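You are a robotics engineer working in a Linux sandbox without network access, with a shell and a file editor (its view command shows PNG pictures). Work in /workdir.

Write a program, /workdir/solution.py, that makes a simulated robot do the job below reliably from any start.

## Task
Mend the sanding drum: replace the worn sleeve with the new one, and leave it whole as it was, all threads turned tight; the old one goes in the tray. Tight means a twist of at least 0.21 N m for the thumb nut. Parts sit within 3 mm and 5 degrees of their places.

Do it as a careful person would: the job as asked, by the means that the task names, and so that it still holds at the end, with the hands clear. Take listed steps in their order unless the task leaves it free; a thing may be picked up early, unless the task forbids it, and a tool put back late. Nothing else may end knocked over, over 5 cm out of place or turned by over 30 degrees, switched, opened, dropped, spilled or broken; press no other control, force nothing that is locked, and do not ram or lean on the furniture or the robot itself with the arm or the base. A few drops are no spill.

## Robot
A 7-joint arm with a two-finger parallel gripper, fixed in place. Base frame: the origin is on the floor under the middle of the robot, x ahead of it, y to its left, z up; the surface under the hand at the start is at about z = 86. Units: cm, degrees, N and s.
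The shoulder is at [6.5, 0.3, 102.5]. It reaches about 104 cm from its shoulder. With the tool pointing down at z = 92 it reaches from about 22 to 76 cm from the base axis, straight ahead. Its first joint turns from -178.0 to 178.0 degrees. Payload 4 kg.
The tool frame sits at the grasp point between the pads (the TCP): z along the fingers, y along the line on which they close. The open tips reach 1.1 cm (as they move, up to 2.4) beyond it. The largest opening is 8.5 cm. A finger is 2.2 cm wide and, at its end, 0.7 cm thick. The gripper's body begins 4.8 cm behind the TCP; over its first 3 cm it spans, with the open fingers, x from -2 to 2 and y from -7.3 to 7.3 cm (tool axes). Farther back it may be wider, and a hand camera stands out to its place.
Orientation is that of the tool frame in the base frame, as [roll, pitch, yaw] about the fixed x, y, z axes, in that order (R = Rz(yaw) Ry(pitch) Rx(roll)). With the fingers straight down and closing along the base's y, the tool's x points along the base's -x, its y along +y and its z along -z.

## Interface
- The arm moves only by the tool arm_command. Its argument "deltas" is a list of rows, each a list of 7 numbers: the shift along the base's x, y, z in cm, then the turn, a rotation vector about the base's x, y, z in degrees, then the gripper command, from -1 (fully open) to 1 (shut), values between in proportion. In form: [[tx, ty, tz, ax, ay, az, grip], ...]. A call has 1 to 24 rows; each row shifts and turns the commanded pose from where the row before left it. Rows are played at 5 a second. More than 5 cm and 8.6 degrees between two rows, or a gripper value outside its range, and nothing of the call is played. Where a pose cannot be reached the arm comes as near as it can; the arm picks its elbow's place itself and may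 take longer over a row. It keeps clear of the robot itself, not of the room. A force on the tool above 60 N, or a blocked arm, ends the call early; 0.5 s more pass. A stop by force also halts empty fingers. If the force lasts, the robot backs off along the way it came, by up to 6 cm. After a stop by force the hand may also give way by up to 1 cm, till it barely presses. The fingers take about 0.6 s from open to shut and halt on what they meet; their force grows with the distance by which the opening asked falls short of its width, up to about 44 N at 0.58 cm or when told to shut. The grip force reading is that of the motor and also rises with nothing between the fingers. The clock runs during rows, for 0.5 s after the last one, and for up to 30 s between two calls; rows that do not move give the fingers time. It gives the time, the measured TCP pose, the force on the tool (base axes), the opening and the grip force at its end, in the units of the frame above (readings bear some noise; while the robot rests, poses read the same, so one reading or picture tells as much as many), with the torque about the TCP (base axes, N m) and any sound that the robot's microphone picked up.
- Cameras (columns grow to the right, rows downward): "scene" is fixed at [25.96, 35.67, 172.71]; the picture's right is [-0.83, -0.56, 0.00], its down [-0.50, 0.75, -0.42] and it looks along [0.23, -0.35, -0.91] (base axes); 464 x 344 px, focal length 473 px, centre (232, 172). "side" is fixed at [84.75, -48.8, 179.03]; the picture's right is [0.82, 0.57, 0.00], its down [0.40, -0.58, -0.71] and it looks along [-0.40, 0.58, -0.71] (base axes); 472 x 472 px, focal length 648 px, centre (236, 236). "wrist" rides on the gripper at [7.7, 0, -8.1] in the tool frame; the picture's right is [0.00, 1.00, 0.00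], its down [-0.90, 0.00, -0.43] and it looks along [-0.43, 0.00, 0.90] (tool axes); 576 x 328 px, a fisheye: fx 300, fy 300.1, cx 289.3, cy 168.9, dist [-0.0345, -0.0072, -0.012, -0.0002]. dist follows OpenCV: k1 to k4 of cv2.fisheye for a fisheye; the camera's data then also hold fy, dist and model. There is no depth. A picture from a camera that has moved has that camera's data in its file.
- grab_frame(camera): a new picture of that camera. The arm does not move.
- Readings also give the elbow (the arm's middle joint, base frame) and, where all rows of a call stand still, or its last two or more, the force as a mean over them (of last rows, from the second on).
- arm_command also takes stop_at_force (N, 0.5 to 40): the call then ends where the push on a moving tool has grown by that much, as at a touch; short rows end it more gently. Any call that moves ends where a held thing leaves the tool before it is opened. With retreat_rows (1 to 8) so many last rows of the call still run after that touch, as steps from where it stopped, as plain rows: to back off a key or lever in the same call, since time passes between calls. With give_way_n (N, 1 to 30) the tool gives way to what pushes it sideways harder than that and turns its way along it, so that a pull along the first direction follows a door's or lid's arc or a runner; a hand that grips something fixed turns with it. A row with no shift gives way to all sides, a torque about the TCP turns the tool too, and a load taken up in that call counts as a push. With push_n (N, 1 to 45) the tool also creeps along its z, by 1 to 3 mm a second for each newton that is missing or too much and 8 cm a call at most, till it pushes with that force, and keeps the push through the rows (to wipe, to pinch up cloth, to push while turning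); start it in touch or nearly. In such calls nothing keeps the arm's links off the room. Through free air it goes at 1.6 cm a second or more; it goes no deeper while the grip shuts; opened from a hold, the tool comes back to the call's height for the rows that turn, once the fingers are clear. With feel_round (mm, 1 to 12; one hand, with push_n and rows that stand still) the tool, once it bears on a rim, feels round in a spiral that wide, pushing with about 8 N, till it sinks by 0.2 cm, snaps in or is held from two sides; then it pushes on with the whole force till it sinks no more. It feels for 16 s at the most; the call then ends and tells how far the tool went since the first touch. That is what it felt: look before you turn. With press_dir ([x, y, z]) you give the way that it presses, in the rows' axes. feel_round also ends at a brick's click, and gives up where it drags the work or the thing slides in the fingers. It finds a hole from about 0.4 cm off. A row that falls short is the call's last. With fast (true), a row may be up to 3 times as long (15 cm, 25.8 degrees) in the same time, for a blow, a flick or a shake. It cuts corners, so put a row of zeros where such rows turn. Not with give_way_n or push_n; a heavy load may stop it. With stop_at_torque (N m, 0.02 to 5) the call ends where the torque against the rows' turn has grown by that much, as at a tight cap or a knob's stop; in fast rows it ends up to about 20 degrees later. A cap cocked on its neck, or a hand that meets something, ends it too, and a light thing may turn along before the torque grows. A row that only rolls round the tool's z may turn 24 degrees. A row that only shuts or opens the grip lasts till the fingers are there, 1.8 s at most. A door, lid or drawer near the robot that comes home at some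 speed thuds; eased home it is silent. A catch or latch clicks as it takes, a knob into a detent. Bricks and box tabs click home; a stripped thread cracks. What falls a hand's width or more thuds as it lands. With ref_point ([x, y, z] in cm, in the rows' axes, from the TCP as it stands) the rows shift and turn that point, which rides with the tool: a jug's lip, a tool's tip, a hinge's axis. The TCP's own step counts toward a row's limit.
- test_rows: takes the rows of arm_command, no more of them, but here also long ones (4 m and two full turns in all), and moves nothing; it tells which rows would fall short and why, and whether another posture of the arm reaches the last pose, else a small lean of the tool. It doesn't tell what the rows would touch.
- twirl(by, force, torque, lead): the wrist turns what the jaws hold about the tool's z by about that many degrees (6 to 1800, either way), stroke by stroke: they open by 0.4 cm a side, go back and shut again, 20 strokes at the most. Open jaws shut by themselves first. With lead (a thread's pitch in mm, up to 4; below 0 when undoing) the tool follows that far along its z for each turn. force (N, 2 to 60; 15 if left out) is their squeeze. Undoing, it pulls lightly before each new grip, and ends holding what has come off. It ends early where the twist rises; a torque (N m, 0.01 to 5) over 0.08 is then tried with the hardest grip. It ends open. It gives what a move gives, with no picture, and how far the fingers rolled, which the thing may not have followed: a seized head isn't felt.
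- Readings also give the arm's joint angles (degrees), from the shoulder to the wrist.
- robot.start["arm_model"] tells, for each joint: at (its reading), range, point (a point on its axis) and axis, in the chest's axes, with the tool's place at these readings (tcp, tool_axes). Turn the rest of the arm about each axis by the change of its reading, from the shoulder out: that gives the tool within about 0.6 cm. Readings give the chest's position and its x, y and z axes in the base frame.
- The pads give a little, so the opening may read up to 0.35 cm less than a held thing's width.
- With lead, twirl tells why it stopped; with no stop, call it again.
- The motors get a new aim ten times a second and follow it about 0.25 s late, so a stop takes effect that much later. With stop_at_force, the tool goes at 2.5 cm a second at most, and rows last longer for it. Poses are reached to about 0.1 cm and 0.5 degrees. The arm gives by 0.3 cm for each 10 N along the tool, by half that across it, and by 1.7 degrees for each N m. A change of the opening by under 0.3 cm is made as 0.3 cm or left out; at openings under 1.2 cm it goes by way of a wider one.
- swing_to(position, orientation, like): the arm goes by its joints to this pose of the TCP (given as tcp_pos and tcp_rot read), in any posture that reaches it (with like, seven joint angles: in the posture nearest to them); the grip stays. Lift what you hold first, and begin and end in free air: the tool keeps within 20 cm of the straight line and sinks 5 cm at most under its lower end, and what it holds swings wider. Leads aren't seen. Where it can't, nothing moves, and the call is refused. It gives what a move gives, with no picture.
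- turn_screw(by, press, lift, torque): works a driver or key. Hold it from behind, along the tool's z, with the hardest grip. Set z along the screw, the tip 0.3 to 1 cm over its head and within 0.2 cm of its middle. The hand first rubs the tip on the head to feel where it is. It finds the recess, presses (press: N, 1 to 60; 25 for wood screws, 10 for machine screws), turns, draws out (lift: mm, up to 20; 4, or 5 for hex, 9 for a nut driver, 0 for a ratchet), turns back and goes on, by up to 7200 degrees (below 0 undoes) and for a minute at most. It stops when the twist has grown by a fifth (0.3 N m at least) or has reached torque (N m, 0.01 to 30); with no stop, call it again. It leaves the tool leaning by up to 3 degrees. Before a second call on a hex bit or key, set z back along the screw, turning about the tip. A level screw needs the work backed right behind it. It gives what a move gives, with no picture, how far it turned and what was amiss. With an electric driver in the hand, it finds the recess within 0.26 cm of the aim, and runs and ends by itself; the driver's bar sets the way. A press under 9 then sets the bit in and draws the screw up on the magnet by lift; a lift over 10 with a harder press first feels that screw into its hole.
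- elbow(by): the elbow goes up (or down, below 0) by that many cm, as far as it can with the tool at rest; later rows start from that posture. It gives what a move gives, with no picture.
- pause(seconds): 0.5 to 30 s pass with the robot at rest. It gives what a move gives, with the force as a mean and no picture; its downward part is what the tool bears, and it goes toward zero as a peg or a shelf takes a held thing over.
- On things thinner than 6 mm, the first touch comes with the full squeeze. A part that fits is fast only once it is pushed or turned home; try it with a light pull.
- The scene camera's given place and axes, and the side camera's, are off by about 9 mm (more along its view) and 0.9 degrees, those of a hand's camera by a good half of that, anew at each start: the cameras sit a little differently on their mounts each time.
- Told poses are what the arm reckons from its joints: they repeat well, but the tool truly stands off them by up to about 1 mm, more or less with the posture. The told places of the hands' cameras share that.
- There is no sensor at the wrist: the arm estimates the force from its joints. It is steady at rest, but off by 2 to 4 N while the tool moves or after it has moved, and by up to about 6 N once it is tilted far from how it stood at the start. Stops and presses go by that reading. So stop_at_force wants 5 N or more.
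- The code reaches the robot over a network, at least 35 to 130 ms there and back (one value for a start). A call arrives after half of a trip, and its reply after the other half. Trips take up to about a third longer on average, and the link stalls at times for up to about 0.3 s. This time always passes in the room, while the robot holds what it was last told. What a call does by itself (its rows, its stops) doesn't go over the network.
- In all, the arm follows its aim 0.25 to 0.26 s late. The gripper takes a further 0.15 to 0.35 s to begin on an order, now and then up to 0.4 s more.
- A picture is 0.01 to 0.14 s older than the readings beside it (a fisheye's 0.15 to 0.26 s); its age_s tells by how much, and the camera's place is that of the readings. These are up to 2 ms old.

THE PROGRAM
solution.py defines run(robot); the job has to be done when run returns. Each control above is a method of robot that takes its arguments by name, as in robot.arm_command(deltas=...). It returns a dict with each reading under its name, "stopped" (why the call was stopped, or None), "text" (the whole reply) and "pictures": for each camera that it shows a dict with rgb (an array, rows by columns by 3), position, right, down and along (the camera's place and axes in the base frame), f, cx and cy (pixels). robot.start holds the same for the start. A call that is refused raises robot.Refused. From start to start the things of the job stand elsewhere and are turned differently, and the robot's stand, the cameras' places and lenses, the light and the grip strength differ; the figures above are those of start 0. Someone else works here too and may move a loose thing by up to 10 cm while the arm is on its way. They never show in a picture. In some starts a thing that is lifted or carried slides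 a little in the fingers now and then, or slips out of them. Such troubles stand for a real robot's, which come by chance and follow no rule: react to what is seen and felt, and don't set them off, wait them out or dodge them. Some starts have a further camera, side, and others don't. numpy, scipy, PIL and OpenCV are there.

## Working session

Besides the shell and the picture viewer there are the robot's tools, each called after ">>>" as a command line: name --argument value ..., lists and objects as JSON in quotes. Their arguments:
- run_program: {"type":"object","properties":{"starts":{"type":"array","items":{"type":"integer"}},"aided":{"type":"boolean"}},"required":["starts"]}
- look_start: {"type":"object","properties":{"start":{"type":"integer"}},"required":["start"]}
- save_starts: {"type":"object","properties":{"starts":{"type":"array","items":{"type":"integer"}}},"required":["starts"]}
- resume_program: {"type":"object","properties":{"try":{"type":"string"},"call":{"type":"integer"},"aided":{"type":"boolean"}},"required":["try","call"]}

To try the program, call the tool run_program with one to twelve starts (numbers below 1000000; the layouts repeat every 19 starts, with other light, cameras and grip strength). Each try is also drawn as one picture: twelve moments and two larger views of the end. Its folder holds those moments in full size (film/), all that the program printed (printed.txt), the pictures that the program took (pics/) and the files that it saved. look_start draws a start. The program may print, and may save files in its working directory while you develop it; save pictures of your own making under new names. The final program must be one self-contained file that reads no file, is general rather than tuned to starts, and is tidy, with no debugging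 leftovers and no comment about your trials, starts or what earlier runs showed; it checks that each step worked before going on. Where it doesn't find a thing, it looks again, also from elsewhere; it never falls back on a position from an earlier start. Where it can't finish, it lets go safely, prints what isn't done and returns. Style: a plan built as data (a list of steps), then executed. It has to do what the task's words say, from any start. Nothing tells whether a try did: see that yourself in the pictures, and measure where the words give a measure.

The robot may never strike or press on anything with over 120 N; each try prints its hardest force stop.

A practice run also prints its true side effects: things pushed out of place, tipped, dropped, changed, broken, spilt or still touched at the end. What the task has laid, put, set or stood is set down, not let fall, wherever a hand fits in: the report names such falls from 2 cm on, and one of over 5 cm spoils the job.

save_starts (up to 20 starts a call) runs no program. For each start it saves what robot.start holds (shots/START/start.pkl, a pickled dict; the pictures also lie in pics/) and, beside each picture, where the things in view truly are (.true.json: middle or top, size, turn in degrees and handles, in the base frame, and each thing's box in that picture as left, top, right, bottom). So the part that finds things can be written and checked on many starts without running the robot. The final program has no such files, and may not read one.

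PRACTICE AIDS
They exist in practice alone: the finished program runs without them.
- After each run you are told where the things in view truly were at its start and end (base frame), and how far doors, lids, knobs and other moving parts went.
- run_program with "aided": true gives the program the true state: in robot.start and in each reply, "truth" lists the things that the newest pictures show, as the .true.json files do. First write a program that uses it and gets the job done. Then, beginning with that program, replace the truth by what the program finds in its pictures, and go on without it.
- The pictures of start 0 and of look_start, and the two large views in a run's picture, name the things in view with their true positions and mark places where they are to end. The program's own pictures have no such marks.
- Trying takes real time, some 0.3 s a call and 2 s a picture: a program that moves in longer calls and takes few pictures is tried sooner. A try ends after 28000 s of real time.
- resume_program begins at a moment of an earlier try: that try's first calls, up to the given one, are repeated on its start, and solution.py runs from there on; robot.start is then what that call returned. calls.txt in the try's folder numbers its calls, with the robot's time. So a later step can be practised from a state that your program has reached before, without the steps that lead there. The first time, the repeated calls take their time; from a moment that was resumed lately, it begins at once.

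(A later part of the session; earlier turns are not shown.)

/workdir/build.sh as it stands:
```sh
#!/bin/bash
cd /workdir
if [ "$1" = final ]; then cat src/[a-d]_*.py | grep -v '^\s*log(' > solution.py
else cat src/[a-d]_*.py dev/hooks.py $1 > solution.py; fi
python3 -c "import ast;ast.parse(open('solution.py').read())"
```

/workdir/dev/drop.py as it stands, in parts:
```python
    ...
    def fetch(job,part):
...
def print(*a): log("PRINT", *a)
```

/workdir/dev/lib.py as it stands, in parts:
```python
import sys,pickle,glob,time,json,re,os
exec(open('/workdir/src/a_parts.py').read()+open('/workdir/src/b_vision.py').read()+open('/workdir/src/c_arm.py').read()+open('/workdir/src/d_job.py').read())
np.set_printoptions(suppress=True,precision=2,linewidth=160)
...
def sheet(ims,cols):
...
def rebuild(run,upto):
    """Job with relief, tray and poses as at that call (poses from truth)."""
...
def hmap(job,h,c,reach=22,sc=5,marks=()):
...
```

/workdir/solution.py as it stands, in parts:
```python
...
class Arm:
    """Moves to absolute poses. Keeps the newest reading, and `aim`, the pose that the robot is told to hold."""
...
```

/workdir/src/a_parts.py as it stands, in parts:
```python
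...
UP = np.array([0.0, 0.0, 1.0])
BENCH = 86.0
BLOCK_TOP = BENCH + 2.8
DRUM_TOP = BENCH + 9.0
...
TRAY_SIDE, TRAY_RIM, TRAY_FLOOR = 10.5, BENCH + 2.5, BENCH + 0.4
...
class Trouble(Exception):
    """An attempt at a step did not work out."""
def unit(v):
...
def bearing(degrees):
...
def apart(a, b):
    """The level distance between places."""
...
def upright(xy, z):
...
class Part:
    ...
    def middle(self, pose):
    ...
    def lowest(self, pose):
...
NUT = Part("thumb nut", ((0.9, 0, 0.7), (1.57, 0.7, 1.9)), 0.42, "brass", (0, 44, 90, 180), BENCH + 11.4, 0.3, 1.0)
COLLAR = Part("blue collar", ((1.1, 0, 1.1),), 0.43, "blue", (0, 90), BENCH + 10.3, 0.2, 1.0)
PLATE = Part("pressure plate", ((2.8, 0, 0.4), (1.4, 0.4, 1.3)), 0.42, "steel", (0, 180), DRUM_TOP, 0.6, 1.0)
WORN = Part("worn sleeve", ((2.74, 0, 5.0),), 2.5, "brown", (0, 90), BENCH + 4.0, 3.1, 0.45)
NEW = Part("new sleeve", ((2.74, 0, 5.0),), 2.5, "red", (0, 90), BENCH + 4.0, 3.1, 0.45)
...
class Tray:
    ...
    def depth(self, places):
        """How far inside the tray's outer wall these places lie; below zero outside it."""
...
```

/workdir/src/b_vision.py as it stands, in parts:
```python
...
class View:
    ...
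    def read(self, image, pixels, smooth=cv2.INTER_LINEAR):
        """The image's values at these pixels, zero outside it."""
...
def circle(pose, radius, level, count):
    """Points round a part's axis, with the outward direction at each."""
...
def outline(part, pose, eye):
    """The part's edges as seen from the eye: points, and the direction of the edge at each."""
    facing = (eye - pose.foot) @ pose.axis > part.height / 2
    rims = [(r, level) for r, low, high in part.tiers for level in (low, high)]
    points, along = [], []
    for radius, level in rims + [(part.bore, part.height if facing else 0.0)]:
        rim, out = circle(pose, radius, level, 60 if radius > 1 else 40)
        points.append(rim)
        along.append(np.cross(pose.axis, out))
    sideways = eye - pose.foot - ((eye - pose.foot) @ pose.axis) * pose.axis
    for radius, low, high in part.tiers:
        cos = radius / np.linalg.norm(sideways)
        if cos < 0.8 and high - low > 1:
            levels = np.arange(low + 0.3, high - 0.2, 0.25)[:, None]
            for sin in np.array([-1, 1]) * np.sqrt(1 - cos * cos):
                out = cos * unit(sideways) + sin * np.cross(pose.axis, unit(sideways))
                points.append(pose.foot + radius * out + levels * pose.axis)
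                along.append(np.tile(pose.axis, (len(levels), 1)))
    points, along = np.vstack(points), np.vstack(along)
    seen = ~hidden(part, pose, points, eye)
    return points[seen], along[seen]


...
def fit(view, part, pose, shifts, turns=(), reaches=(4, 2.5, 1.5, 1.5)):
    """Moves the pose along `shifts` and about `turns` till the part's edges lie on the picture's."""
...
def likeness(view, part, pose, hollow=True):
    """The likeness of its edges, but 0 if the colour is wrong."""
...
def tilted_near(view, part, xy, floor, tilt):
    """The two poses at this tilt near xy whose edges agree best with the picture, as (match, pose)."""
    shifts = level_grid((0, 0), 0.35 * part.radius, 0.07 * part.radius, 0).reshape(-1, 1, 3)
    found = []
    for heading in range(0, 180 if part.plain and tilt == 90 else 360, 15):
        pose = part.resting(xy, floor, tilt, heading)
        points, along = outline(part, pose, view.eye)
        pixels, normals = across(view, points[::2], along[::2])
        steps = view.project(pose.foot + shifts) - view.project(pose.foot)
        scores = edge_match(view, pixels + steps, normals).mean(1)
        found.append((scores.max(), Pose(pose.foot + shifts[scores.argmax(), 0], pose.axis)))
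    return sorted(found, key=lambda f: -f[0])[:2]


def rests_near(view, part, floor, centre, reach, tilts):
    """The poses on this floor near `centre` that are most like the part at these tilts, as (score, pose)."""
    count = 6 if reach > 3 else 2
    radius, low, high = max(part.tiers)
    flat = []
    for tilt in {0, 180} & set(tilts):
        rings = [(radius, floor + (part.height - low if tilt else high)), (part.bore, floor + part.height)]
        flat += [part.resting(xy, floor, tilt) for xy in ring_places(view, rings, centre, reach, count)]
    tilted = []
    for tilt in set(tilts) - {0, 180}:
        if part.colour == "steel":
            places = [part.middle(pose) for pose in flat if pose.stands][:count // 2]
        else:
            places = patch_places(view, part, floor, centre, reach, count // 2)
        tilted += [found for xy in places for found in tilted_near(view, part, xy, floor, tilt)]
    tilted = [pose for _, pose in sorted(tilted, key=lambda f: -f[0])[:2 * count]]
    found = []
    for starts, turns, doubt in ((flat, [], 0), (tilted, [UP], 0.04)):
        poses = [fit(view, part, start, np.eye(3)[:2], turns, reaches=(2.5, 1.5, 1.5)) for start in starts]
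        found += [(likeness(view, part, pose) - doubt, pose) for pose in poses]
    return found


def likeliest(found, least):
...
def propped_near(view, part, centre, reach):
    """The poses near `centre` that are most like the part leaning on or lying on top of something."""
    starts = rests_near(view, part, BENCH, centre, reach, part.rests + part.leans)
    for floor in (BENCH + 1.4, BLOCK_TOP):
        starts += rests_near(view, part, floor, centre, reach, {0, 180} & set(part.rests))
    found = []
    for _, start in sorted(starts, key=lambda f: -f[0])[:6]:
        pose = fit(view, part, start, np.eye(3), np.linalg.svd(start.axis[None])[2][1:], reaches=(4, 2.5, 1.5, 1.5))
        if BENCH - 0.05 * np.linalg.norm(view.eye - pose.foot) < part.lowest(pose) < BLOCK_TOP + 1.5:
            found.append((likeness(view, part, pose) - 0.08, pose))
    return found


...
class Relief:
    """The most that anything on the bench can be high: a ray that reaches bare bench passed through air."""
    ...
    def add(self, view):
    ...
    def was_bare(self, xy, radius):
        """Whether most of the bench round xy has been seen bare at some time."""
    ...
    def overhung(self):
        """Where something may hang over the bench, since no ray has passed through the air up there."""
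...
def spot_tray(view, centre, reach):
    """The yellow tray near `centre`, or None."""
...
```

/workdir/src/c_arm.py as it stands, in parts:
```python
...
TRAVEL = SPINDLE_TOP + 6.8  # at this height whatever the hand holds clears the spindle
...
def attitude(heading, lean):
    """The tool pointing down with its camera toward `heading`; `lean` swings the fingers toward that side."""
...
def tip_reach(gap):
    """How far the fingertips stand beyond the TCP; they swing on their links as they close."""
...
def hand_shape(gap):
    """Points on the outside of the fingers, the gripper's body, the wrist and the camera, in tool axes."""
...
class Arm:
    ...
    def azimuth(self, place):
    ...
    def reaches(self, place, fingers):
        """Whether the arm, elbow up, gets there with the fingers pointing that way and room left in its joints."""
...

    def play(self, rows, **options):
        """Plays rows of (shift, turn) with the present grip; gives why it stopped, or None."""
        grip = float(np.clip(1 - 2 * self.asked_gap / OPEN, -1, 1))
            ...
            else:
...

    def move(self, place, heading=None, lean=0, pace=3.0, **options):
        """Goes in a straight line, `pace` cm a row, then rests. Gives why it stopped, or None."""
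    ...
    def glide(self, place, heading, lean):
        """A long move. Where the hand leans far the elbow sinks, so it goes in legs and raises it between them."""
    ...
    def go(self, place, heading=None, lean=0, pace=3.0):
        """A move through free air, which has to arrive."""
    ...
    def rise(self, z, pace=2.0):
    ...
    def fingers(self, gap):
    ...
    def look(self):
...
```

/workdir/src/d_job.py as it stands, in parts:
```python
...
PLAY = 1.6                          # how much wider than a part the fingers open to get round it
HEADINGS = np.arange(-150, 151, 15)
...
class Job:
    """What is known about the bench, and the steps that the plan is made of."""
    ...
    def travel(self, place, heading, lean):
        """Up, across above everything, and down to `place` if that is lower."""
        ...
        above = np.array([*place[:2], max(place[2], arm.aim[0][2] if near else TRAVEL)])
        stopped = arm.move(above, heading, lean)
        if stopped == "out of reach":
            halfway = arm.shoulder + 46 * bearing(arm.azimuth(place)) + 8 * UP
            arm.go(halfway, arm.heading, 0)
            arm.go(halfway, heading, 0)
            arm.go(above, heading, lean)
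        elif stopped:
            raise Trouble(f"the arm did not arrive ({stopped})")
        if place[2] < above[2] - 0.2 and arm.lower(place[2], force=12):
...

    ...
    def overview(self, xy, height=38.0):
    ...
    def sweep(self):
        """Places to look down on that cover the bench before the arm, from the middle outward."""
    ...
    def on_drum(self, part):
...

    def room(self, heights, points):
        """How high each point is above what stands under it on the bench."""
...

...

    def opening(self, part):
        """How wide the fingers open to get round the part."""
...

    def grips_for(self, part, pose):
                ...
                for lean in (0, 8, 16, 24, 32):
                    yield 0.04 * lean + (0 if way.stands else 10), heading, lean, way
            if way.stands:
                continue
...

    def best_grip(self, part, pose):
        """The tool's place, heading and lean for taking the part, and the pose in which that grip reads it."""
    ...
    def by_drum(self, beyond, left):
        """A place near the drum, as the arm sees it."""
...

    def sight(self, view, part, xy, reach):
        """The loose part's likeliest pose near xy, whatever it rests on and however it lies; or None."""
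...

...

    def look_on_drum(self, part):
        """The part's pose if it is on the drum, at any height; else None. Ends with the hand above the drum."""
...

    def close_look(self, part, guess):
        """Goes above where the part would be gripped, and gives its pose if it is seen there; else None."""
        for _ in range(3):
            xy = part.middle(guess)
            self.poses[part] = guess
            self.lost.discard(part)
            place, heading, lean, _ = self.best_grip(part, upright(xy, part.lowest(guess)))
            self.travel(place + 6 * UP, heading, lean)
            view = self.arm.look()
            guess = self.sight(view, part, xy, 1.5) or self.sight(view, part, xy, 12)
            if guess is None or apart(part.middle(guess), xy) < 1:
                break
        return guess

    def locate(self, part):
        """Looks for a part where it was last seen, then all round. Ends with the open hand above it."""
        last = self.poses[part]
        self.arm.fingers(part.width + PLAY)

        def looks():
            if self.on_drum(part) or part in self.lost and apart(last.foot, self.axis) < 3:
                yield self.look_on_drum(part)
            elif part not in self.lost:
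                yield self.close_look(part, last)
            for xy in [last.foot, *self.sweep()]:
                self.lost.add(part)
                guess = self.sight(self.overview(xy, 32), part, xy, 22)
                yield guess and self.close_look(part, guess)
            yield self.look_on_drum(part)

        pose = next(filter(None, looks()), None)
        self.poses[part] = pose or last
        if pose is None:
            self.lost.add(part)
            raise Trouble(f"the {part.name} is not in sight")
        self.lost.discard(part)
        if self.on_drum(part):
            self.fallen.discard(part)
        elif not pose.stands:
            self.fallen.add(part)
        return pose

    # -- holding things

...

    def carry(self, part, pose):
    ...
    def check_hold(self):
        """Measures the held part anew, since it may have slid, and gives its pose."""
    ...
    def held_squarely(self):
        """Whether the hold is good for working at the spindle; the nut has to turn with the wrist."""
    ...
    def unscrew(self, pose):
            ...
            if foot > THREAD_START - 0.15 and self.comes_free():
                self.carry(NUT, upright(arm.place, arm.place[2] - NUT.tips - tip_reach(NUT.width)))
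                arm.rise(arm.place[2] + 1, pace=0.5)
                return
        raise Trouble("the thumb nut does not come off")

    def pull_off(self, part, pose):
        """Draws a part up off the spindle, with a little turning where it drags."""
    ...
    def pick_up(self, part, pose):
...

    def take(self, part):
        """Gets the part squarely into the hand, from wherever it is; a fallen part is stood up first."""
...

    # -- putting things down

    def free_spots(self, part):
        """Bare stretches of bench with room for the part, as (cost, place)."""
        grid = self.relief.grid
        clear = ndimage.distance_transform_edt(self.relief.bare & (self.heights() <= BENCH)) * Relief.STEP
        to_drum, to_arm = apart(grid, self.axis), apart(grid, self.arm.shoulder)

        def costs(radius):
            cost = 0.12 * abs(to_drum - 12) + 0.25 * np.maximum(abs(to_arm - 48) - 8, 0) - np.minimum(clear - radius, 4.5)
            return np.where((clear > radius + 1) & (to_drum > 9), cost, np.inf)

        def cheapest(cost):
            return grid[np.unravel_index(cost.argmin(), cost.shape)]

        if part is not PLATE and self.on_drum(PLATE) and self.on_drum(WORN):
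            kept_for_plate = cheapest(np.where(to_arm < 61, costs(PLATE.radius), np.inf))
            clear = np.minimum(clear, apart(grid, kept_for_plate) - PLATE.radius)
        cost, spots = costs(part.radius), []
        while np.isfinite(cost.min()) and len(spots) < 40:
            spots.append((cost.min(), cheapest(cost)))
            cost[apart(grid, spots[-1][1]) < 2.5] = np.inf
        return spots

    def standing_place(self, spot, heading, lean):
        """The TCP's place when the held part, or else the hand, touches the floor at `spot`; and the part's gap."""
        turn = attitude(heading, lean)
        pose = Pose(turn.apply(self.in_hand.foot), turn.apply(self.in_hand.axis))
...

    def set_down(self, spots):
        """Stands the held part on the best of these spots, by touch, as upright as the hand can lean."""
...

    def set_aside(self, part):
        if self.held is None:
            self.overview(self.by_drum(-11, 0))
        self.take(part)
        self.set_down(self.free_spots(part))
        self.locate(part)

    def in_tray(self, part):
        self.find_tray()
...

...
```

View /workdir/dev/t.png

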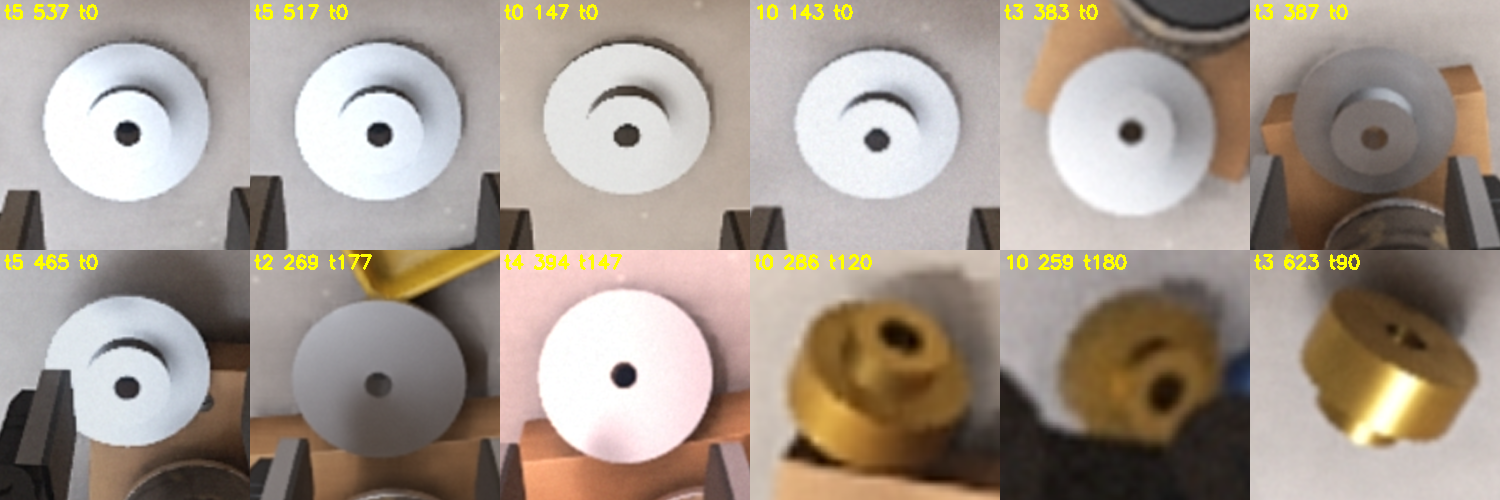

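```bash
cd /workdir && python3 - <<'E'
def sub(path, old, new, count=1):
    s=open(path).read()
    assert s.count(old)>=1, (path, old[:60])
    open(path,'w').write(s.replace(old,new,count))
def between(path, a, b, new):
    s=open(path).read(); i=s.index(a); j=s.index(b,i)
    open(path,'w').write(s[:i]+new+s[j:])
B='src/b_vision.py'
sub(B,'''        rim, out = circle(pose, radius, level, 60 if radius > 1 else 40)
        points.append(rim)
        along.append(np.cross(pose.axis, out))
''','''        rim, out = circle(pose, radius, level, 60 if radius > 0.5 else 40)
        if part.bore < radius < part.radius and abs(unit(eye - pose.foot) @ pose.axis) > 0.7:
            shows = (out * (eye - rim)).sum(1) > 0  # a boss's far edge is lost against the face behind it
            rim, out = rim[shows], out[shows]
        points.append(rim)
        along.append(np.cross(pose.axis, out))
''')
sub(B,'''    found = []
    for starts, turns, doubt in ((flat, [], 0), (tilted, [UP], 0.04)):
        poses = [fit(view, part, start, np.eye(3)[:2], turns, reaches=(2.5, 1.5, 1.5)) for start in starts]
        found += [(likeness(view, part, pose) - doubt, pose) for pose in poses]
    return found
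''','''    poses = [fit(view, part, start, LEVEL, reaches=(2.5, 1.5, 1.5)) for start in flat]
    poses += [fit(view, part, start, LEVEL, [UP]) for start in tilted]
    return [(likeness(view, part, pose) - 0.04 * (5 < pose.tilt < 175), pose) for pose in poses]
''')
sub(B,"np.linalg.svd(start.axis[None])[2][1:], reaches=(4, 2.5, 1.5, 1.5))","circle(start, 1, 0, 4)[1][:2])")
sub('src/a_parts.py',"BENCH = 86.0\n","LEVEL = np.eye(3)[:2]\nBENCH = 86.0\n")
D='src/d_job.py'
sub(D,"np.eye(3)[:2]","LEVEL")
sub(D,"stopped = arm.move(above, heading, lean)","stopped = arm.glide(above, heading, lean)")
sub(D,'''            arm.go(halfway, arm.heading, 0)
            arm.go(halfway, heading, 0)
            arm.go(above, heading, lean)
        elif stopped:
''','''            for leg in (halfway, arm.heading, 0), (halfway, heading, 0), (above, heading, lean):
                stopped = arm.glide(*leg)
        if stopped:
''')
between(D,"    def room(self","    def opening(",'''    def wary(self, heights):
        """The same map with a margin round everything, and with whatever may overhang."""
        return ndimage.maximum_filter(np.where(self.relief.overhung(), np.maximum(heights, TRAVEL), heights), 5)

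    def room(self, heights, points):
        """How high each point is above what stands under it on the bench."""
        cells = np.round((points[:, :2] - self.relief.grid[0, 0, :2]) / Relief.STEP).astype(int)
        under = heights[tuple(np.clip(cells, 0, len(heights) - 1).T)]
        return np.where(under > TRAY_FLOOR, np.clip(points[:, 2] - under, -2, 0.4), 0.4)

    def roomiest(self, part, gap, options):
        """Of options (cost, place, heading, lean, ...), the one that is best for its room round the hand.

        The fingertips may come down where the map is in doubt, since they go by touch; the rest may not.
        """
        arm = self.arm
        heights = self.heights(without=part)
        wary = self.wary(heights)
        shape = hand_shape(gap)
        tips, camera = shape[:, 2] > -1, shape[:, 0] > 5
        best, most = None, -np.inf
        for cost, *option in options:
            place, heading, lean = option[:3]
            turn = attitude(heading, lean).as_matrix()
            if not arm.gets_down_to(place, turn[:, 2]):
                continue
            points = place + shape @ turn.T
            room, margin = self.room(heights, points), self.room(wary, points)
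            if room[~tips].min() < -0.8 or np.any(room[apart(points, self.axis) < WORN.radius] < 0):
                continue
            score = (2 * room.min() + 15 * room[tips].mean() + 0.5 * margin[~camera].min() + margin[camera].mean()
                     - cost - 0.002 * abs(heading - arm.azimuth(place)) - 0.002 * abs(heading - arm.heading))
            if score > most:
                best, most = option, score
        if best is None:
            raise Trouble(f"there is no room for the hand at the {part.name}")
        return best

''')
sub('src/c_arm.py','''    def play(self''','''    def gets_down_to(self, place, fingers):
        return self.reaches(place, fingers) and self.reaches(np.array([*place[:2], TRAVEL]), fingers)

    def play(self''')
sub(D,'''                    yield 0.04 * lean + (0 if way.stands else 10), heading, lean, way
''','''                    regrip = lean > 0 and part is NUT and part not in self.fallen
                    yield 0.04 * lean + 3 * regrip + (0 if way.stands else 10), heading, lean, way
''')
between(D,"    def sight(self","    def look_on_drum(",'''    def doubt(self, part, pose):
        """How much less likely it is the part, for lying where something else of its colour may be."""
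        xy = part.middle(pose)
        if apart(xy, self.axis) < WORN.radius + 0.3 and xy[2] < DRUM_TOP:
            return 1.0
        if part.bore > 1 or apart(xy, self.axis) < 6.5:
            return 0.0
        if self.tray.depth(xy) > -1.5:
            return 0.15 * (part is NUT)
        return 0.15 * (not self.relief.was_bare(xy, part.radius + 1))

    def sight(self, view, part, xy, reach):
        """The loose part's likeliest pose near xy, whatever it rests on and however it lies; or None."""
        floor = TRAY_FLOOR if self.tray.depth(xy) > 0 else BENCH

        def ways():
            if part not in self.fallen:
                yield rests_near(view, part, floor, xy, reach, (0,))
            yield rests_near(view, part, floor, xy, reach, part.rests)
            for ledge, radius in (BLOCK_TOP, 6.5), (DRUM_TOP + 0.4, 3):
                if part.bore < 1 and apart(xy, self.axis) < reach + radius:
                    area = (xy, reach) if reach < radius else (self.axis, radius)
                    yield [(score, pose) for score, pose in rests_near(view, part, ledge, *area, part.rests)
                           if 2 < apart(part.middle(pose), self.axis) < radius]
            if part in self.fallen:
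                yield propped_near(view, part, xy, reach)

        found = []
        for way in ways():
            found += [(score - self.doubt(part, pose), pose) for score, pose in way]
            if likeliest(found, 0.72 if part in self.fallen else 0.6):
                break
        score, pose = likeliest(found, 0.42 if reach > 15 else 0.48) or (0, None)
        log("sight", part.name, reach, score, pose and (part.middle(pose), round(pose.tilt), round(np.degrees(np.arctan2(*pose.axis[1::-1])))))
        return pose

''')
between(D,"    def close_look(","    # -- holding things",'''    def close_look(self, part, guess):
        """Goes above where the part would be gripped, and gives its pose if it is seen there; else None."""
        for _ in range(3):
            xy = part.middle(guess)
            self.poses[part] = guess
            self.lost.discard(part)
            try:
                place, heading, lean, _ = self.best_grip(part, upright(xy, part.lowest(guess)))
            except Trouble:
                return None
            self.travel(place + 6 * UP, heading, lean)
            view = self.arm.look()
            guess = self.sight(view, part, xy, 1.5) or self.sight(view, part, xy, 12)
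            if guess is None or apart(part.middle(guess), xy) < 1:
                return guess
        return None

    def locate(self, part):
        """Looks for a part where it was last seen, then all round. Ends with the open hand above it."""
        last = self.poses[part]
        self.arm.fingers(part.width + PLAY)
        round_about = [last.foot + 11 * bearing(self.arm.azimuth(last.foot) + turn) for turn in (180, 90, -90)]

        def looks():
            if self.on_drum(part) or part in self.lost and apart(last.foot, self.axis) < 3:
                yield self.look_on_drum(part)
            elif part not in self.lost:
                yield self.close_look(part, last)
            for xy in [last.foot, *round_about, *self.sweep()]:
                self.lost.add(part)
                view = self.overview(xy, 32)
                self.tray = spot_tray(view, xy, 20) or self.tray
                guess = self.sight(view, part, xy, 22)
                yield guess and self.close_look(part, guess)
            yield self.look_on_drum(part)

        pose = next(filter(None, looks()), None)
        self.poses[part] = pose or last
        if pose is None:
            self.lost.add(part)
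            self.fallen.add(part)
            raise Trouble(f"the {part.name} is not to be seen within reach")
        self.lost.discard(part)
        if self.on_drum(part):
            self.fallen.discard(part)
        elif not pose.stands:
            self.fallen.add(part)
        return pose

''')
sub(D,'''                self.carry(NUT, upright(arm.place, arm.place[2] - NUT.tips - tip_reach(NUT.width)))
                arm.rise(arm.place[2] + 1, pace=0.5)
''','''                arm.rise(arm.place[2] + 1, pace=0.5)
                gripped = upright(arm.place, arm.place[2] - NUT.tips - tip_reach(NUT.width))
                self.carry(NUT, fit(arm.look(), NUT, gripped, [UP]))
''')
between(D,"    def take(self","    # -- putting things down",'''    def fetch(self, part):
        """Gets the part into the hand, from wherever it is."""
        if self.held is None:
            pose = self.locate(part)
            if not self.on_drum(part):
                self.pick_up(part, pose)
            elif part is NUT:
                self.unscrew(pose)
            else:
                self.pull_off(part, pose)
        self.check_hold()

    def take(self, part):
        """Gets the part squarely into the hand; till it is, it is stood on a free spot and taken anew."""
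        for _ in range(6):
            self.fetch(part)
            if self.held_squarely():
                return
            self.set_down(self.free_spots(part))
        raise Trouble(f"the {part.name} does not come to lie squarely in the hand")

''')
between(D,"    def free_spots(","    def standing_place(",'''    def free_spots(self, part):
        """Bare stretches of bench with room for the part, as (cost, place)."""
        arm, grid, heights = self.arm, self.relief.grid, self.heights()
        to_drum, to_arm = apart(grid, self.axis), apart(grid, arm.shoulder)
        clear = ndimage.distance_transform_edt(self.relief.bare & (heights <= BENCH)) * Relief.STEP
        to_tall = ndimage.distance_transform_edt((self.wary(heights) < BENCH + 8) | (to_drum < 6)) * Relief.STEP
        plumb = max(r for r in range(30, 90) if arm.gets_down_to(np.array([r, 0, BENCH]) + arm.shoulder * [1, 1, 0], -UP))
        awkward = (0.12 * abs(to_drum - 12) + 0.25 * np.maximum(abs(to_arm - 48) - 8, 0) + 4 * (to_arm > plumb)
                   - 0.15 * np.minimum(to_tall, 10))

        def costs(radius):
            return np.where((clear > radius + 1) & (to_drum > 9), awkward - np.minimum(clear - radius, 4.5), np.inf)

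        def cheapest(cost):
            return grid[np.unravel_index(cost.argmin(), cost.shape)]

        if part is not PLATE and self.on_drum(PLATE) and self.on_drum(WORN):
            clear = np.minimum(clear, apart(grid, cheapest(costs(PLATE.radius))) - PLATE.radius)
        cost, spots = costs(part.radius), []
        while np.isfinite(cost.min()) and len(spots) < 40:
            spots.append((cost.min(), cheapest(cost)))
            cost[apart(grid, spots[-1][1]) < 2.5] = np.inf
        return spots

''')
between(D,"    def set_aside(","    def in_tray(",'''    def set_aside(self, part):
        if self.held is None:
            self.overview(self.by_drum(-11, 0))
        self.fetch(part)
        self.set_down(self.free_spots(part))
        self.locate(part)

''')
E
python3 dev/names.py; cd dev; cat > t15.py <<'E'
from lib import *
def log(*a): pass
ims=[]
for run in sys.argv[1:]:
    last=int([l for l in open(f'/workdir/runs/{run}/log.txt').read().split('> locate')[0].splitlines() if l.startswith('  #')][-1].split()[0][1:])
    job=rebuild(run,last); marks=[]
    for p in (NUT,COLLAR,PLATE,WORN): job.poses[p]=upright(job.axis,p.seat)
    for p in (NUT,COLLAR,PLATE):
        job.carry(p,upright(job.arm.place,job.arm.place[2]-2.4)); job.arm.gap=p.width
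        sp=job.free_spots(p); opts=[]
        for cost,s in sp:
            for h in job.arm.azimuth(s)+HEADINGS: opts.append((cost,s+2.5*UP,h,0))
        pl,h,l=job.roomiest(p,p.width+PLAY,opts); job.poses[p]=upright(pl,BENCH); print(run,p.name,pl[:2]-job.axis,round(h),round(float(apart(pl,job.arm.shoulder))),len(sp))
    ims.append(hmap(job,job.heights(),job.axis,32,3))
sheet(ims,3)
E
python3 t15.py 016_start0 016_start1 016_start2 016_start3 016_start4 016_start5
```

```text
undefined set()
unused [] []
016_start0 thumb nut [ -0.5 -10.5] 12 46 40
016_start0 blue collar [-3.  27.5] 39 56 40
016_start0 pressure plate [  6. -17.] -25 53 40
016_start1 thumb nut [-2.5 22. ] 53 56 40
016_start1 blue collar [ 3.  17.5] 32 58 40
016_start1 pressure plate [  5.5 -14.5] 73 52 40
016_start2 thumb nut [  2.5 -11.5] 52 60 40
016_start2 blue collar [-9.  -9.5] -8 48 40
016_start2 pressure plate [-7. 25.] 30 57 40
016_start3 thumb nut [ -0.5 -10.5] 18 41 40
016_start3 blue collar [-9.5  8. ] 33 38 40
016_start3 pressure plate [  5.5 -17. ] -5 47 40
016_start4 thumb nut [-8.5 18. ] 38 41 40
016_start4 blue collar [-4.5 24.5] 28 48 40
016_start4 pressure plate [  5.  -13.5] 88 54 40
016_start5 thumb nut [  2.  -11.5] 52 64 40
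016_start5 blue collar [-9.5 -8. ] 9 52 40
016_start5 pressure plate [-7. 26.] 43 62 40
```

View /workdir/dev/t.png

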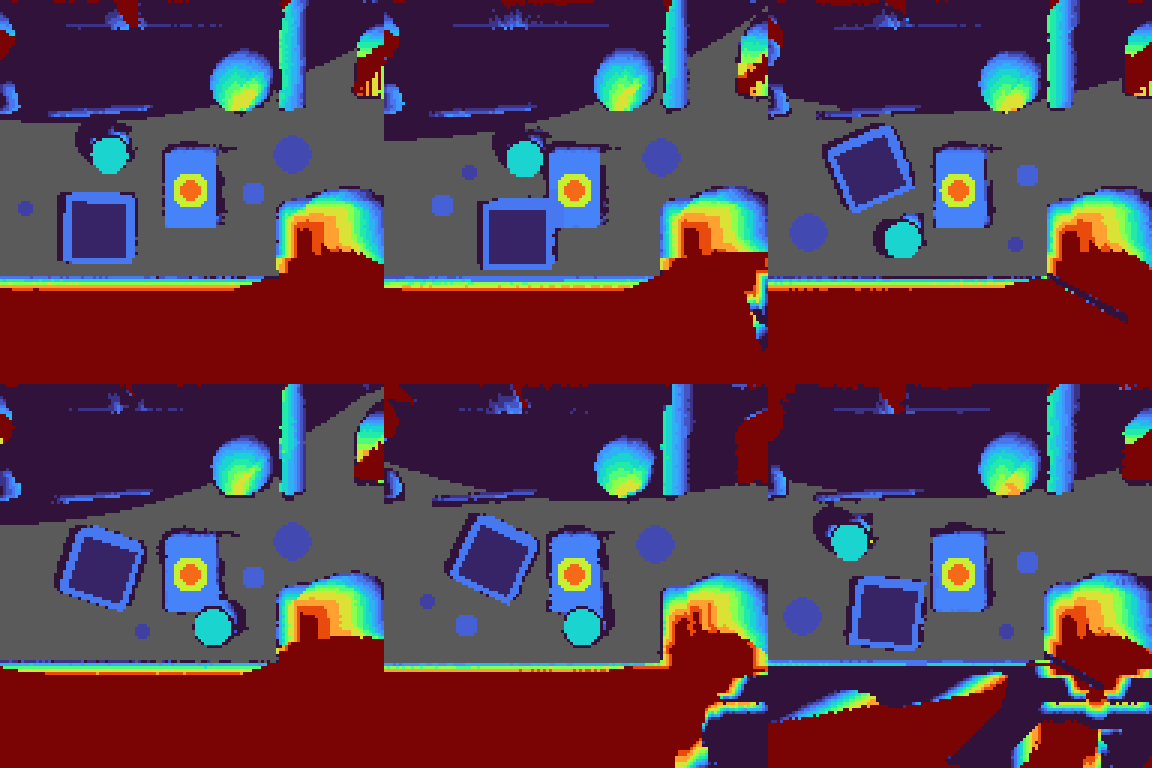

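```bash
cd /workdir && python3 - <<'E'
def sub(path, old, new, count=1):
    s=open(path).read()
    assert s.count(old)>=1, (path, old[:60])
    open(path,'w').write(s.replace(old,new,count))
D='src/d_job.py'
sub(D,'''        to_tall = ndimage.distance_transform_edt((self.wary(heights) < BENCH + 8) | (to_drum < 6)) * Relief.STEP
''','''        brink = ndimage.binary_opening(self.wary(heights) > BENCH + 8, np.ones((18, 18)))  # or anything big and tall
        to_brink = ndimage.distance_transform_edt(~brink) * Relief.STEP
''')
sub(D,"- 0.15 * np.minimum(to_tall, 10))","- 0.3 * np.minimum(to_brink, 10))")
E
cd dev; python3 t15.py 016_start0 016_start1 016_start2 016_start3 016_start4 016_start5 | awk '{$1=substr($1,10); printf "%s; ", $0} NR%3==0{print ""}'
cat > /workdir/dev/slip.py <<'E'

LIMIT = 2600
_play = Arm.play
_state = dict(rng=None, job=None, n=0, armed=None)
_init = Job.__init__
def _jinit(self, robot):
    _init(self, robot); _state["job"] = self
    _state["rng"] = np.random.default_rng(int(abs(np.sum(robot.start["tcp_pos"])) * 100 + robot.start["pictures"]["wrist"]["rgb"][::7, ::7].sum()) + SEED)
Job.__init__ = _jinit
def _slip_play(self, rows, **options):
    job, rng = _state["job"], _state["rng"]
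    rows = np.array(rows, float)
    long = np.linalg.norm(rows[:, :3].sum(0)) > 5
    if job and job.held and long and job.held not in job.fallen and _state["n"] < DROPS and job.held.name in WHICH and rng.random() < CHANCE:
        moving = int((np.abs(rows).sum(1) > 0).sum()); k = int(rng.integers(1, moving + 1))
        end = self.aim[0] + rows[:k, :3].sum(0)
        if end[2] > BENCH + 7 and (apart(end, job.axis) > 1.5 or end[2] > TRAVEL - 1):
            _state["n"] += 1
            head = rows[:k].copy(); tilt = rng.uniform(2, 8) * bearing(rng.uniform(0, 360))
            stopped = _play(self, np.vstack([head, [[0, 0, 0, *tilt]]]), **options)
            if stopped: return stopped
            gap = self.asked_gap; self.asked_gap = self.gap + 0.8
            drift = rows[k - 1, :3] * [0.5, 0.5, 0]
            _play(self, [[*drift, 0, 0, 0]] * 3); self.fingers(gap)
            log("DROP", job.held.name, self.place - [*job.axis, BENCH])
            return "the held thing left the tool"
    return _play(self, rows, **options)
Arm.play = _slip_play
SEED, DROPS, CHANCE = 0, 4, 0.16
WHICH = [p.name for p in (NUT, COLLAR, PLATE, WORN, NEW)]
def print(*a): log("PRINT", *a)
E
cd /workdir; ./build.sh dev/slip.py
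```

```text
0 thumb nut [-1.5 28. ] 39 58 40; 0 blue collar [ -0.5 -10. ] 13 46 40; 0 pressure plate [ 6. -15.5] 7 53 40; 
1 thumb nut [-2. 22.] 53 57 40; 1 blue collar [ 3. 17.] 46 58 40; 1 pressure plate [ 6. -14.5] 73 52 40; 
2 thumb nut [-7. 23.] 43 56 40; 2 blue collar [ -1.5 -10.5] 37 55 40; 2 pressure plate [ 5. -12.] 142 62 40; 
3 thumb nut [ 0. 28.5] 120 59 40; 3 blue collar [ -0.5 -10.5] 18 41 40; 3 pressure plate [ 5.5 -16. ] -4 47 40; 
4 thumb nut [-5. 24.5] 44 47 40; 4 blue collar [-8.5 17. ] 37 41 40; 4 pressure plate [ 5. -13.5] 88 54 40; 
5 thumb nut [-4.5 24.5] 26 63 40; 5 blue collar [-10. -1.] -28 51 40; 5 pressure plate [-9.5 -8. ] 9 52 40; 
```

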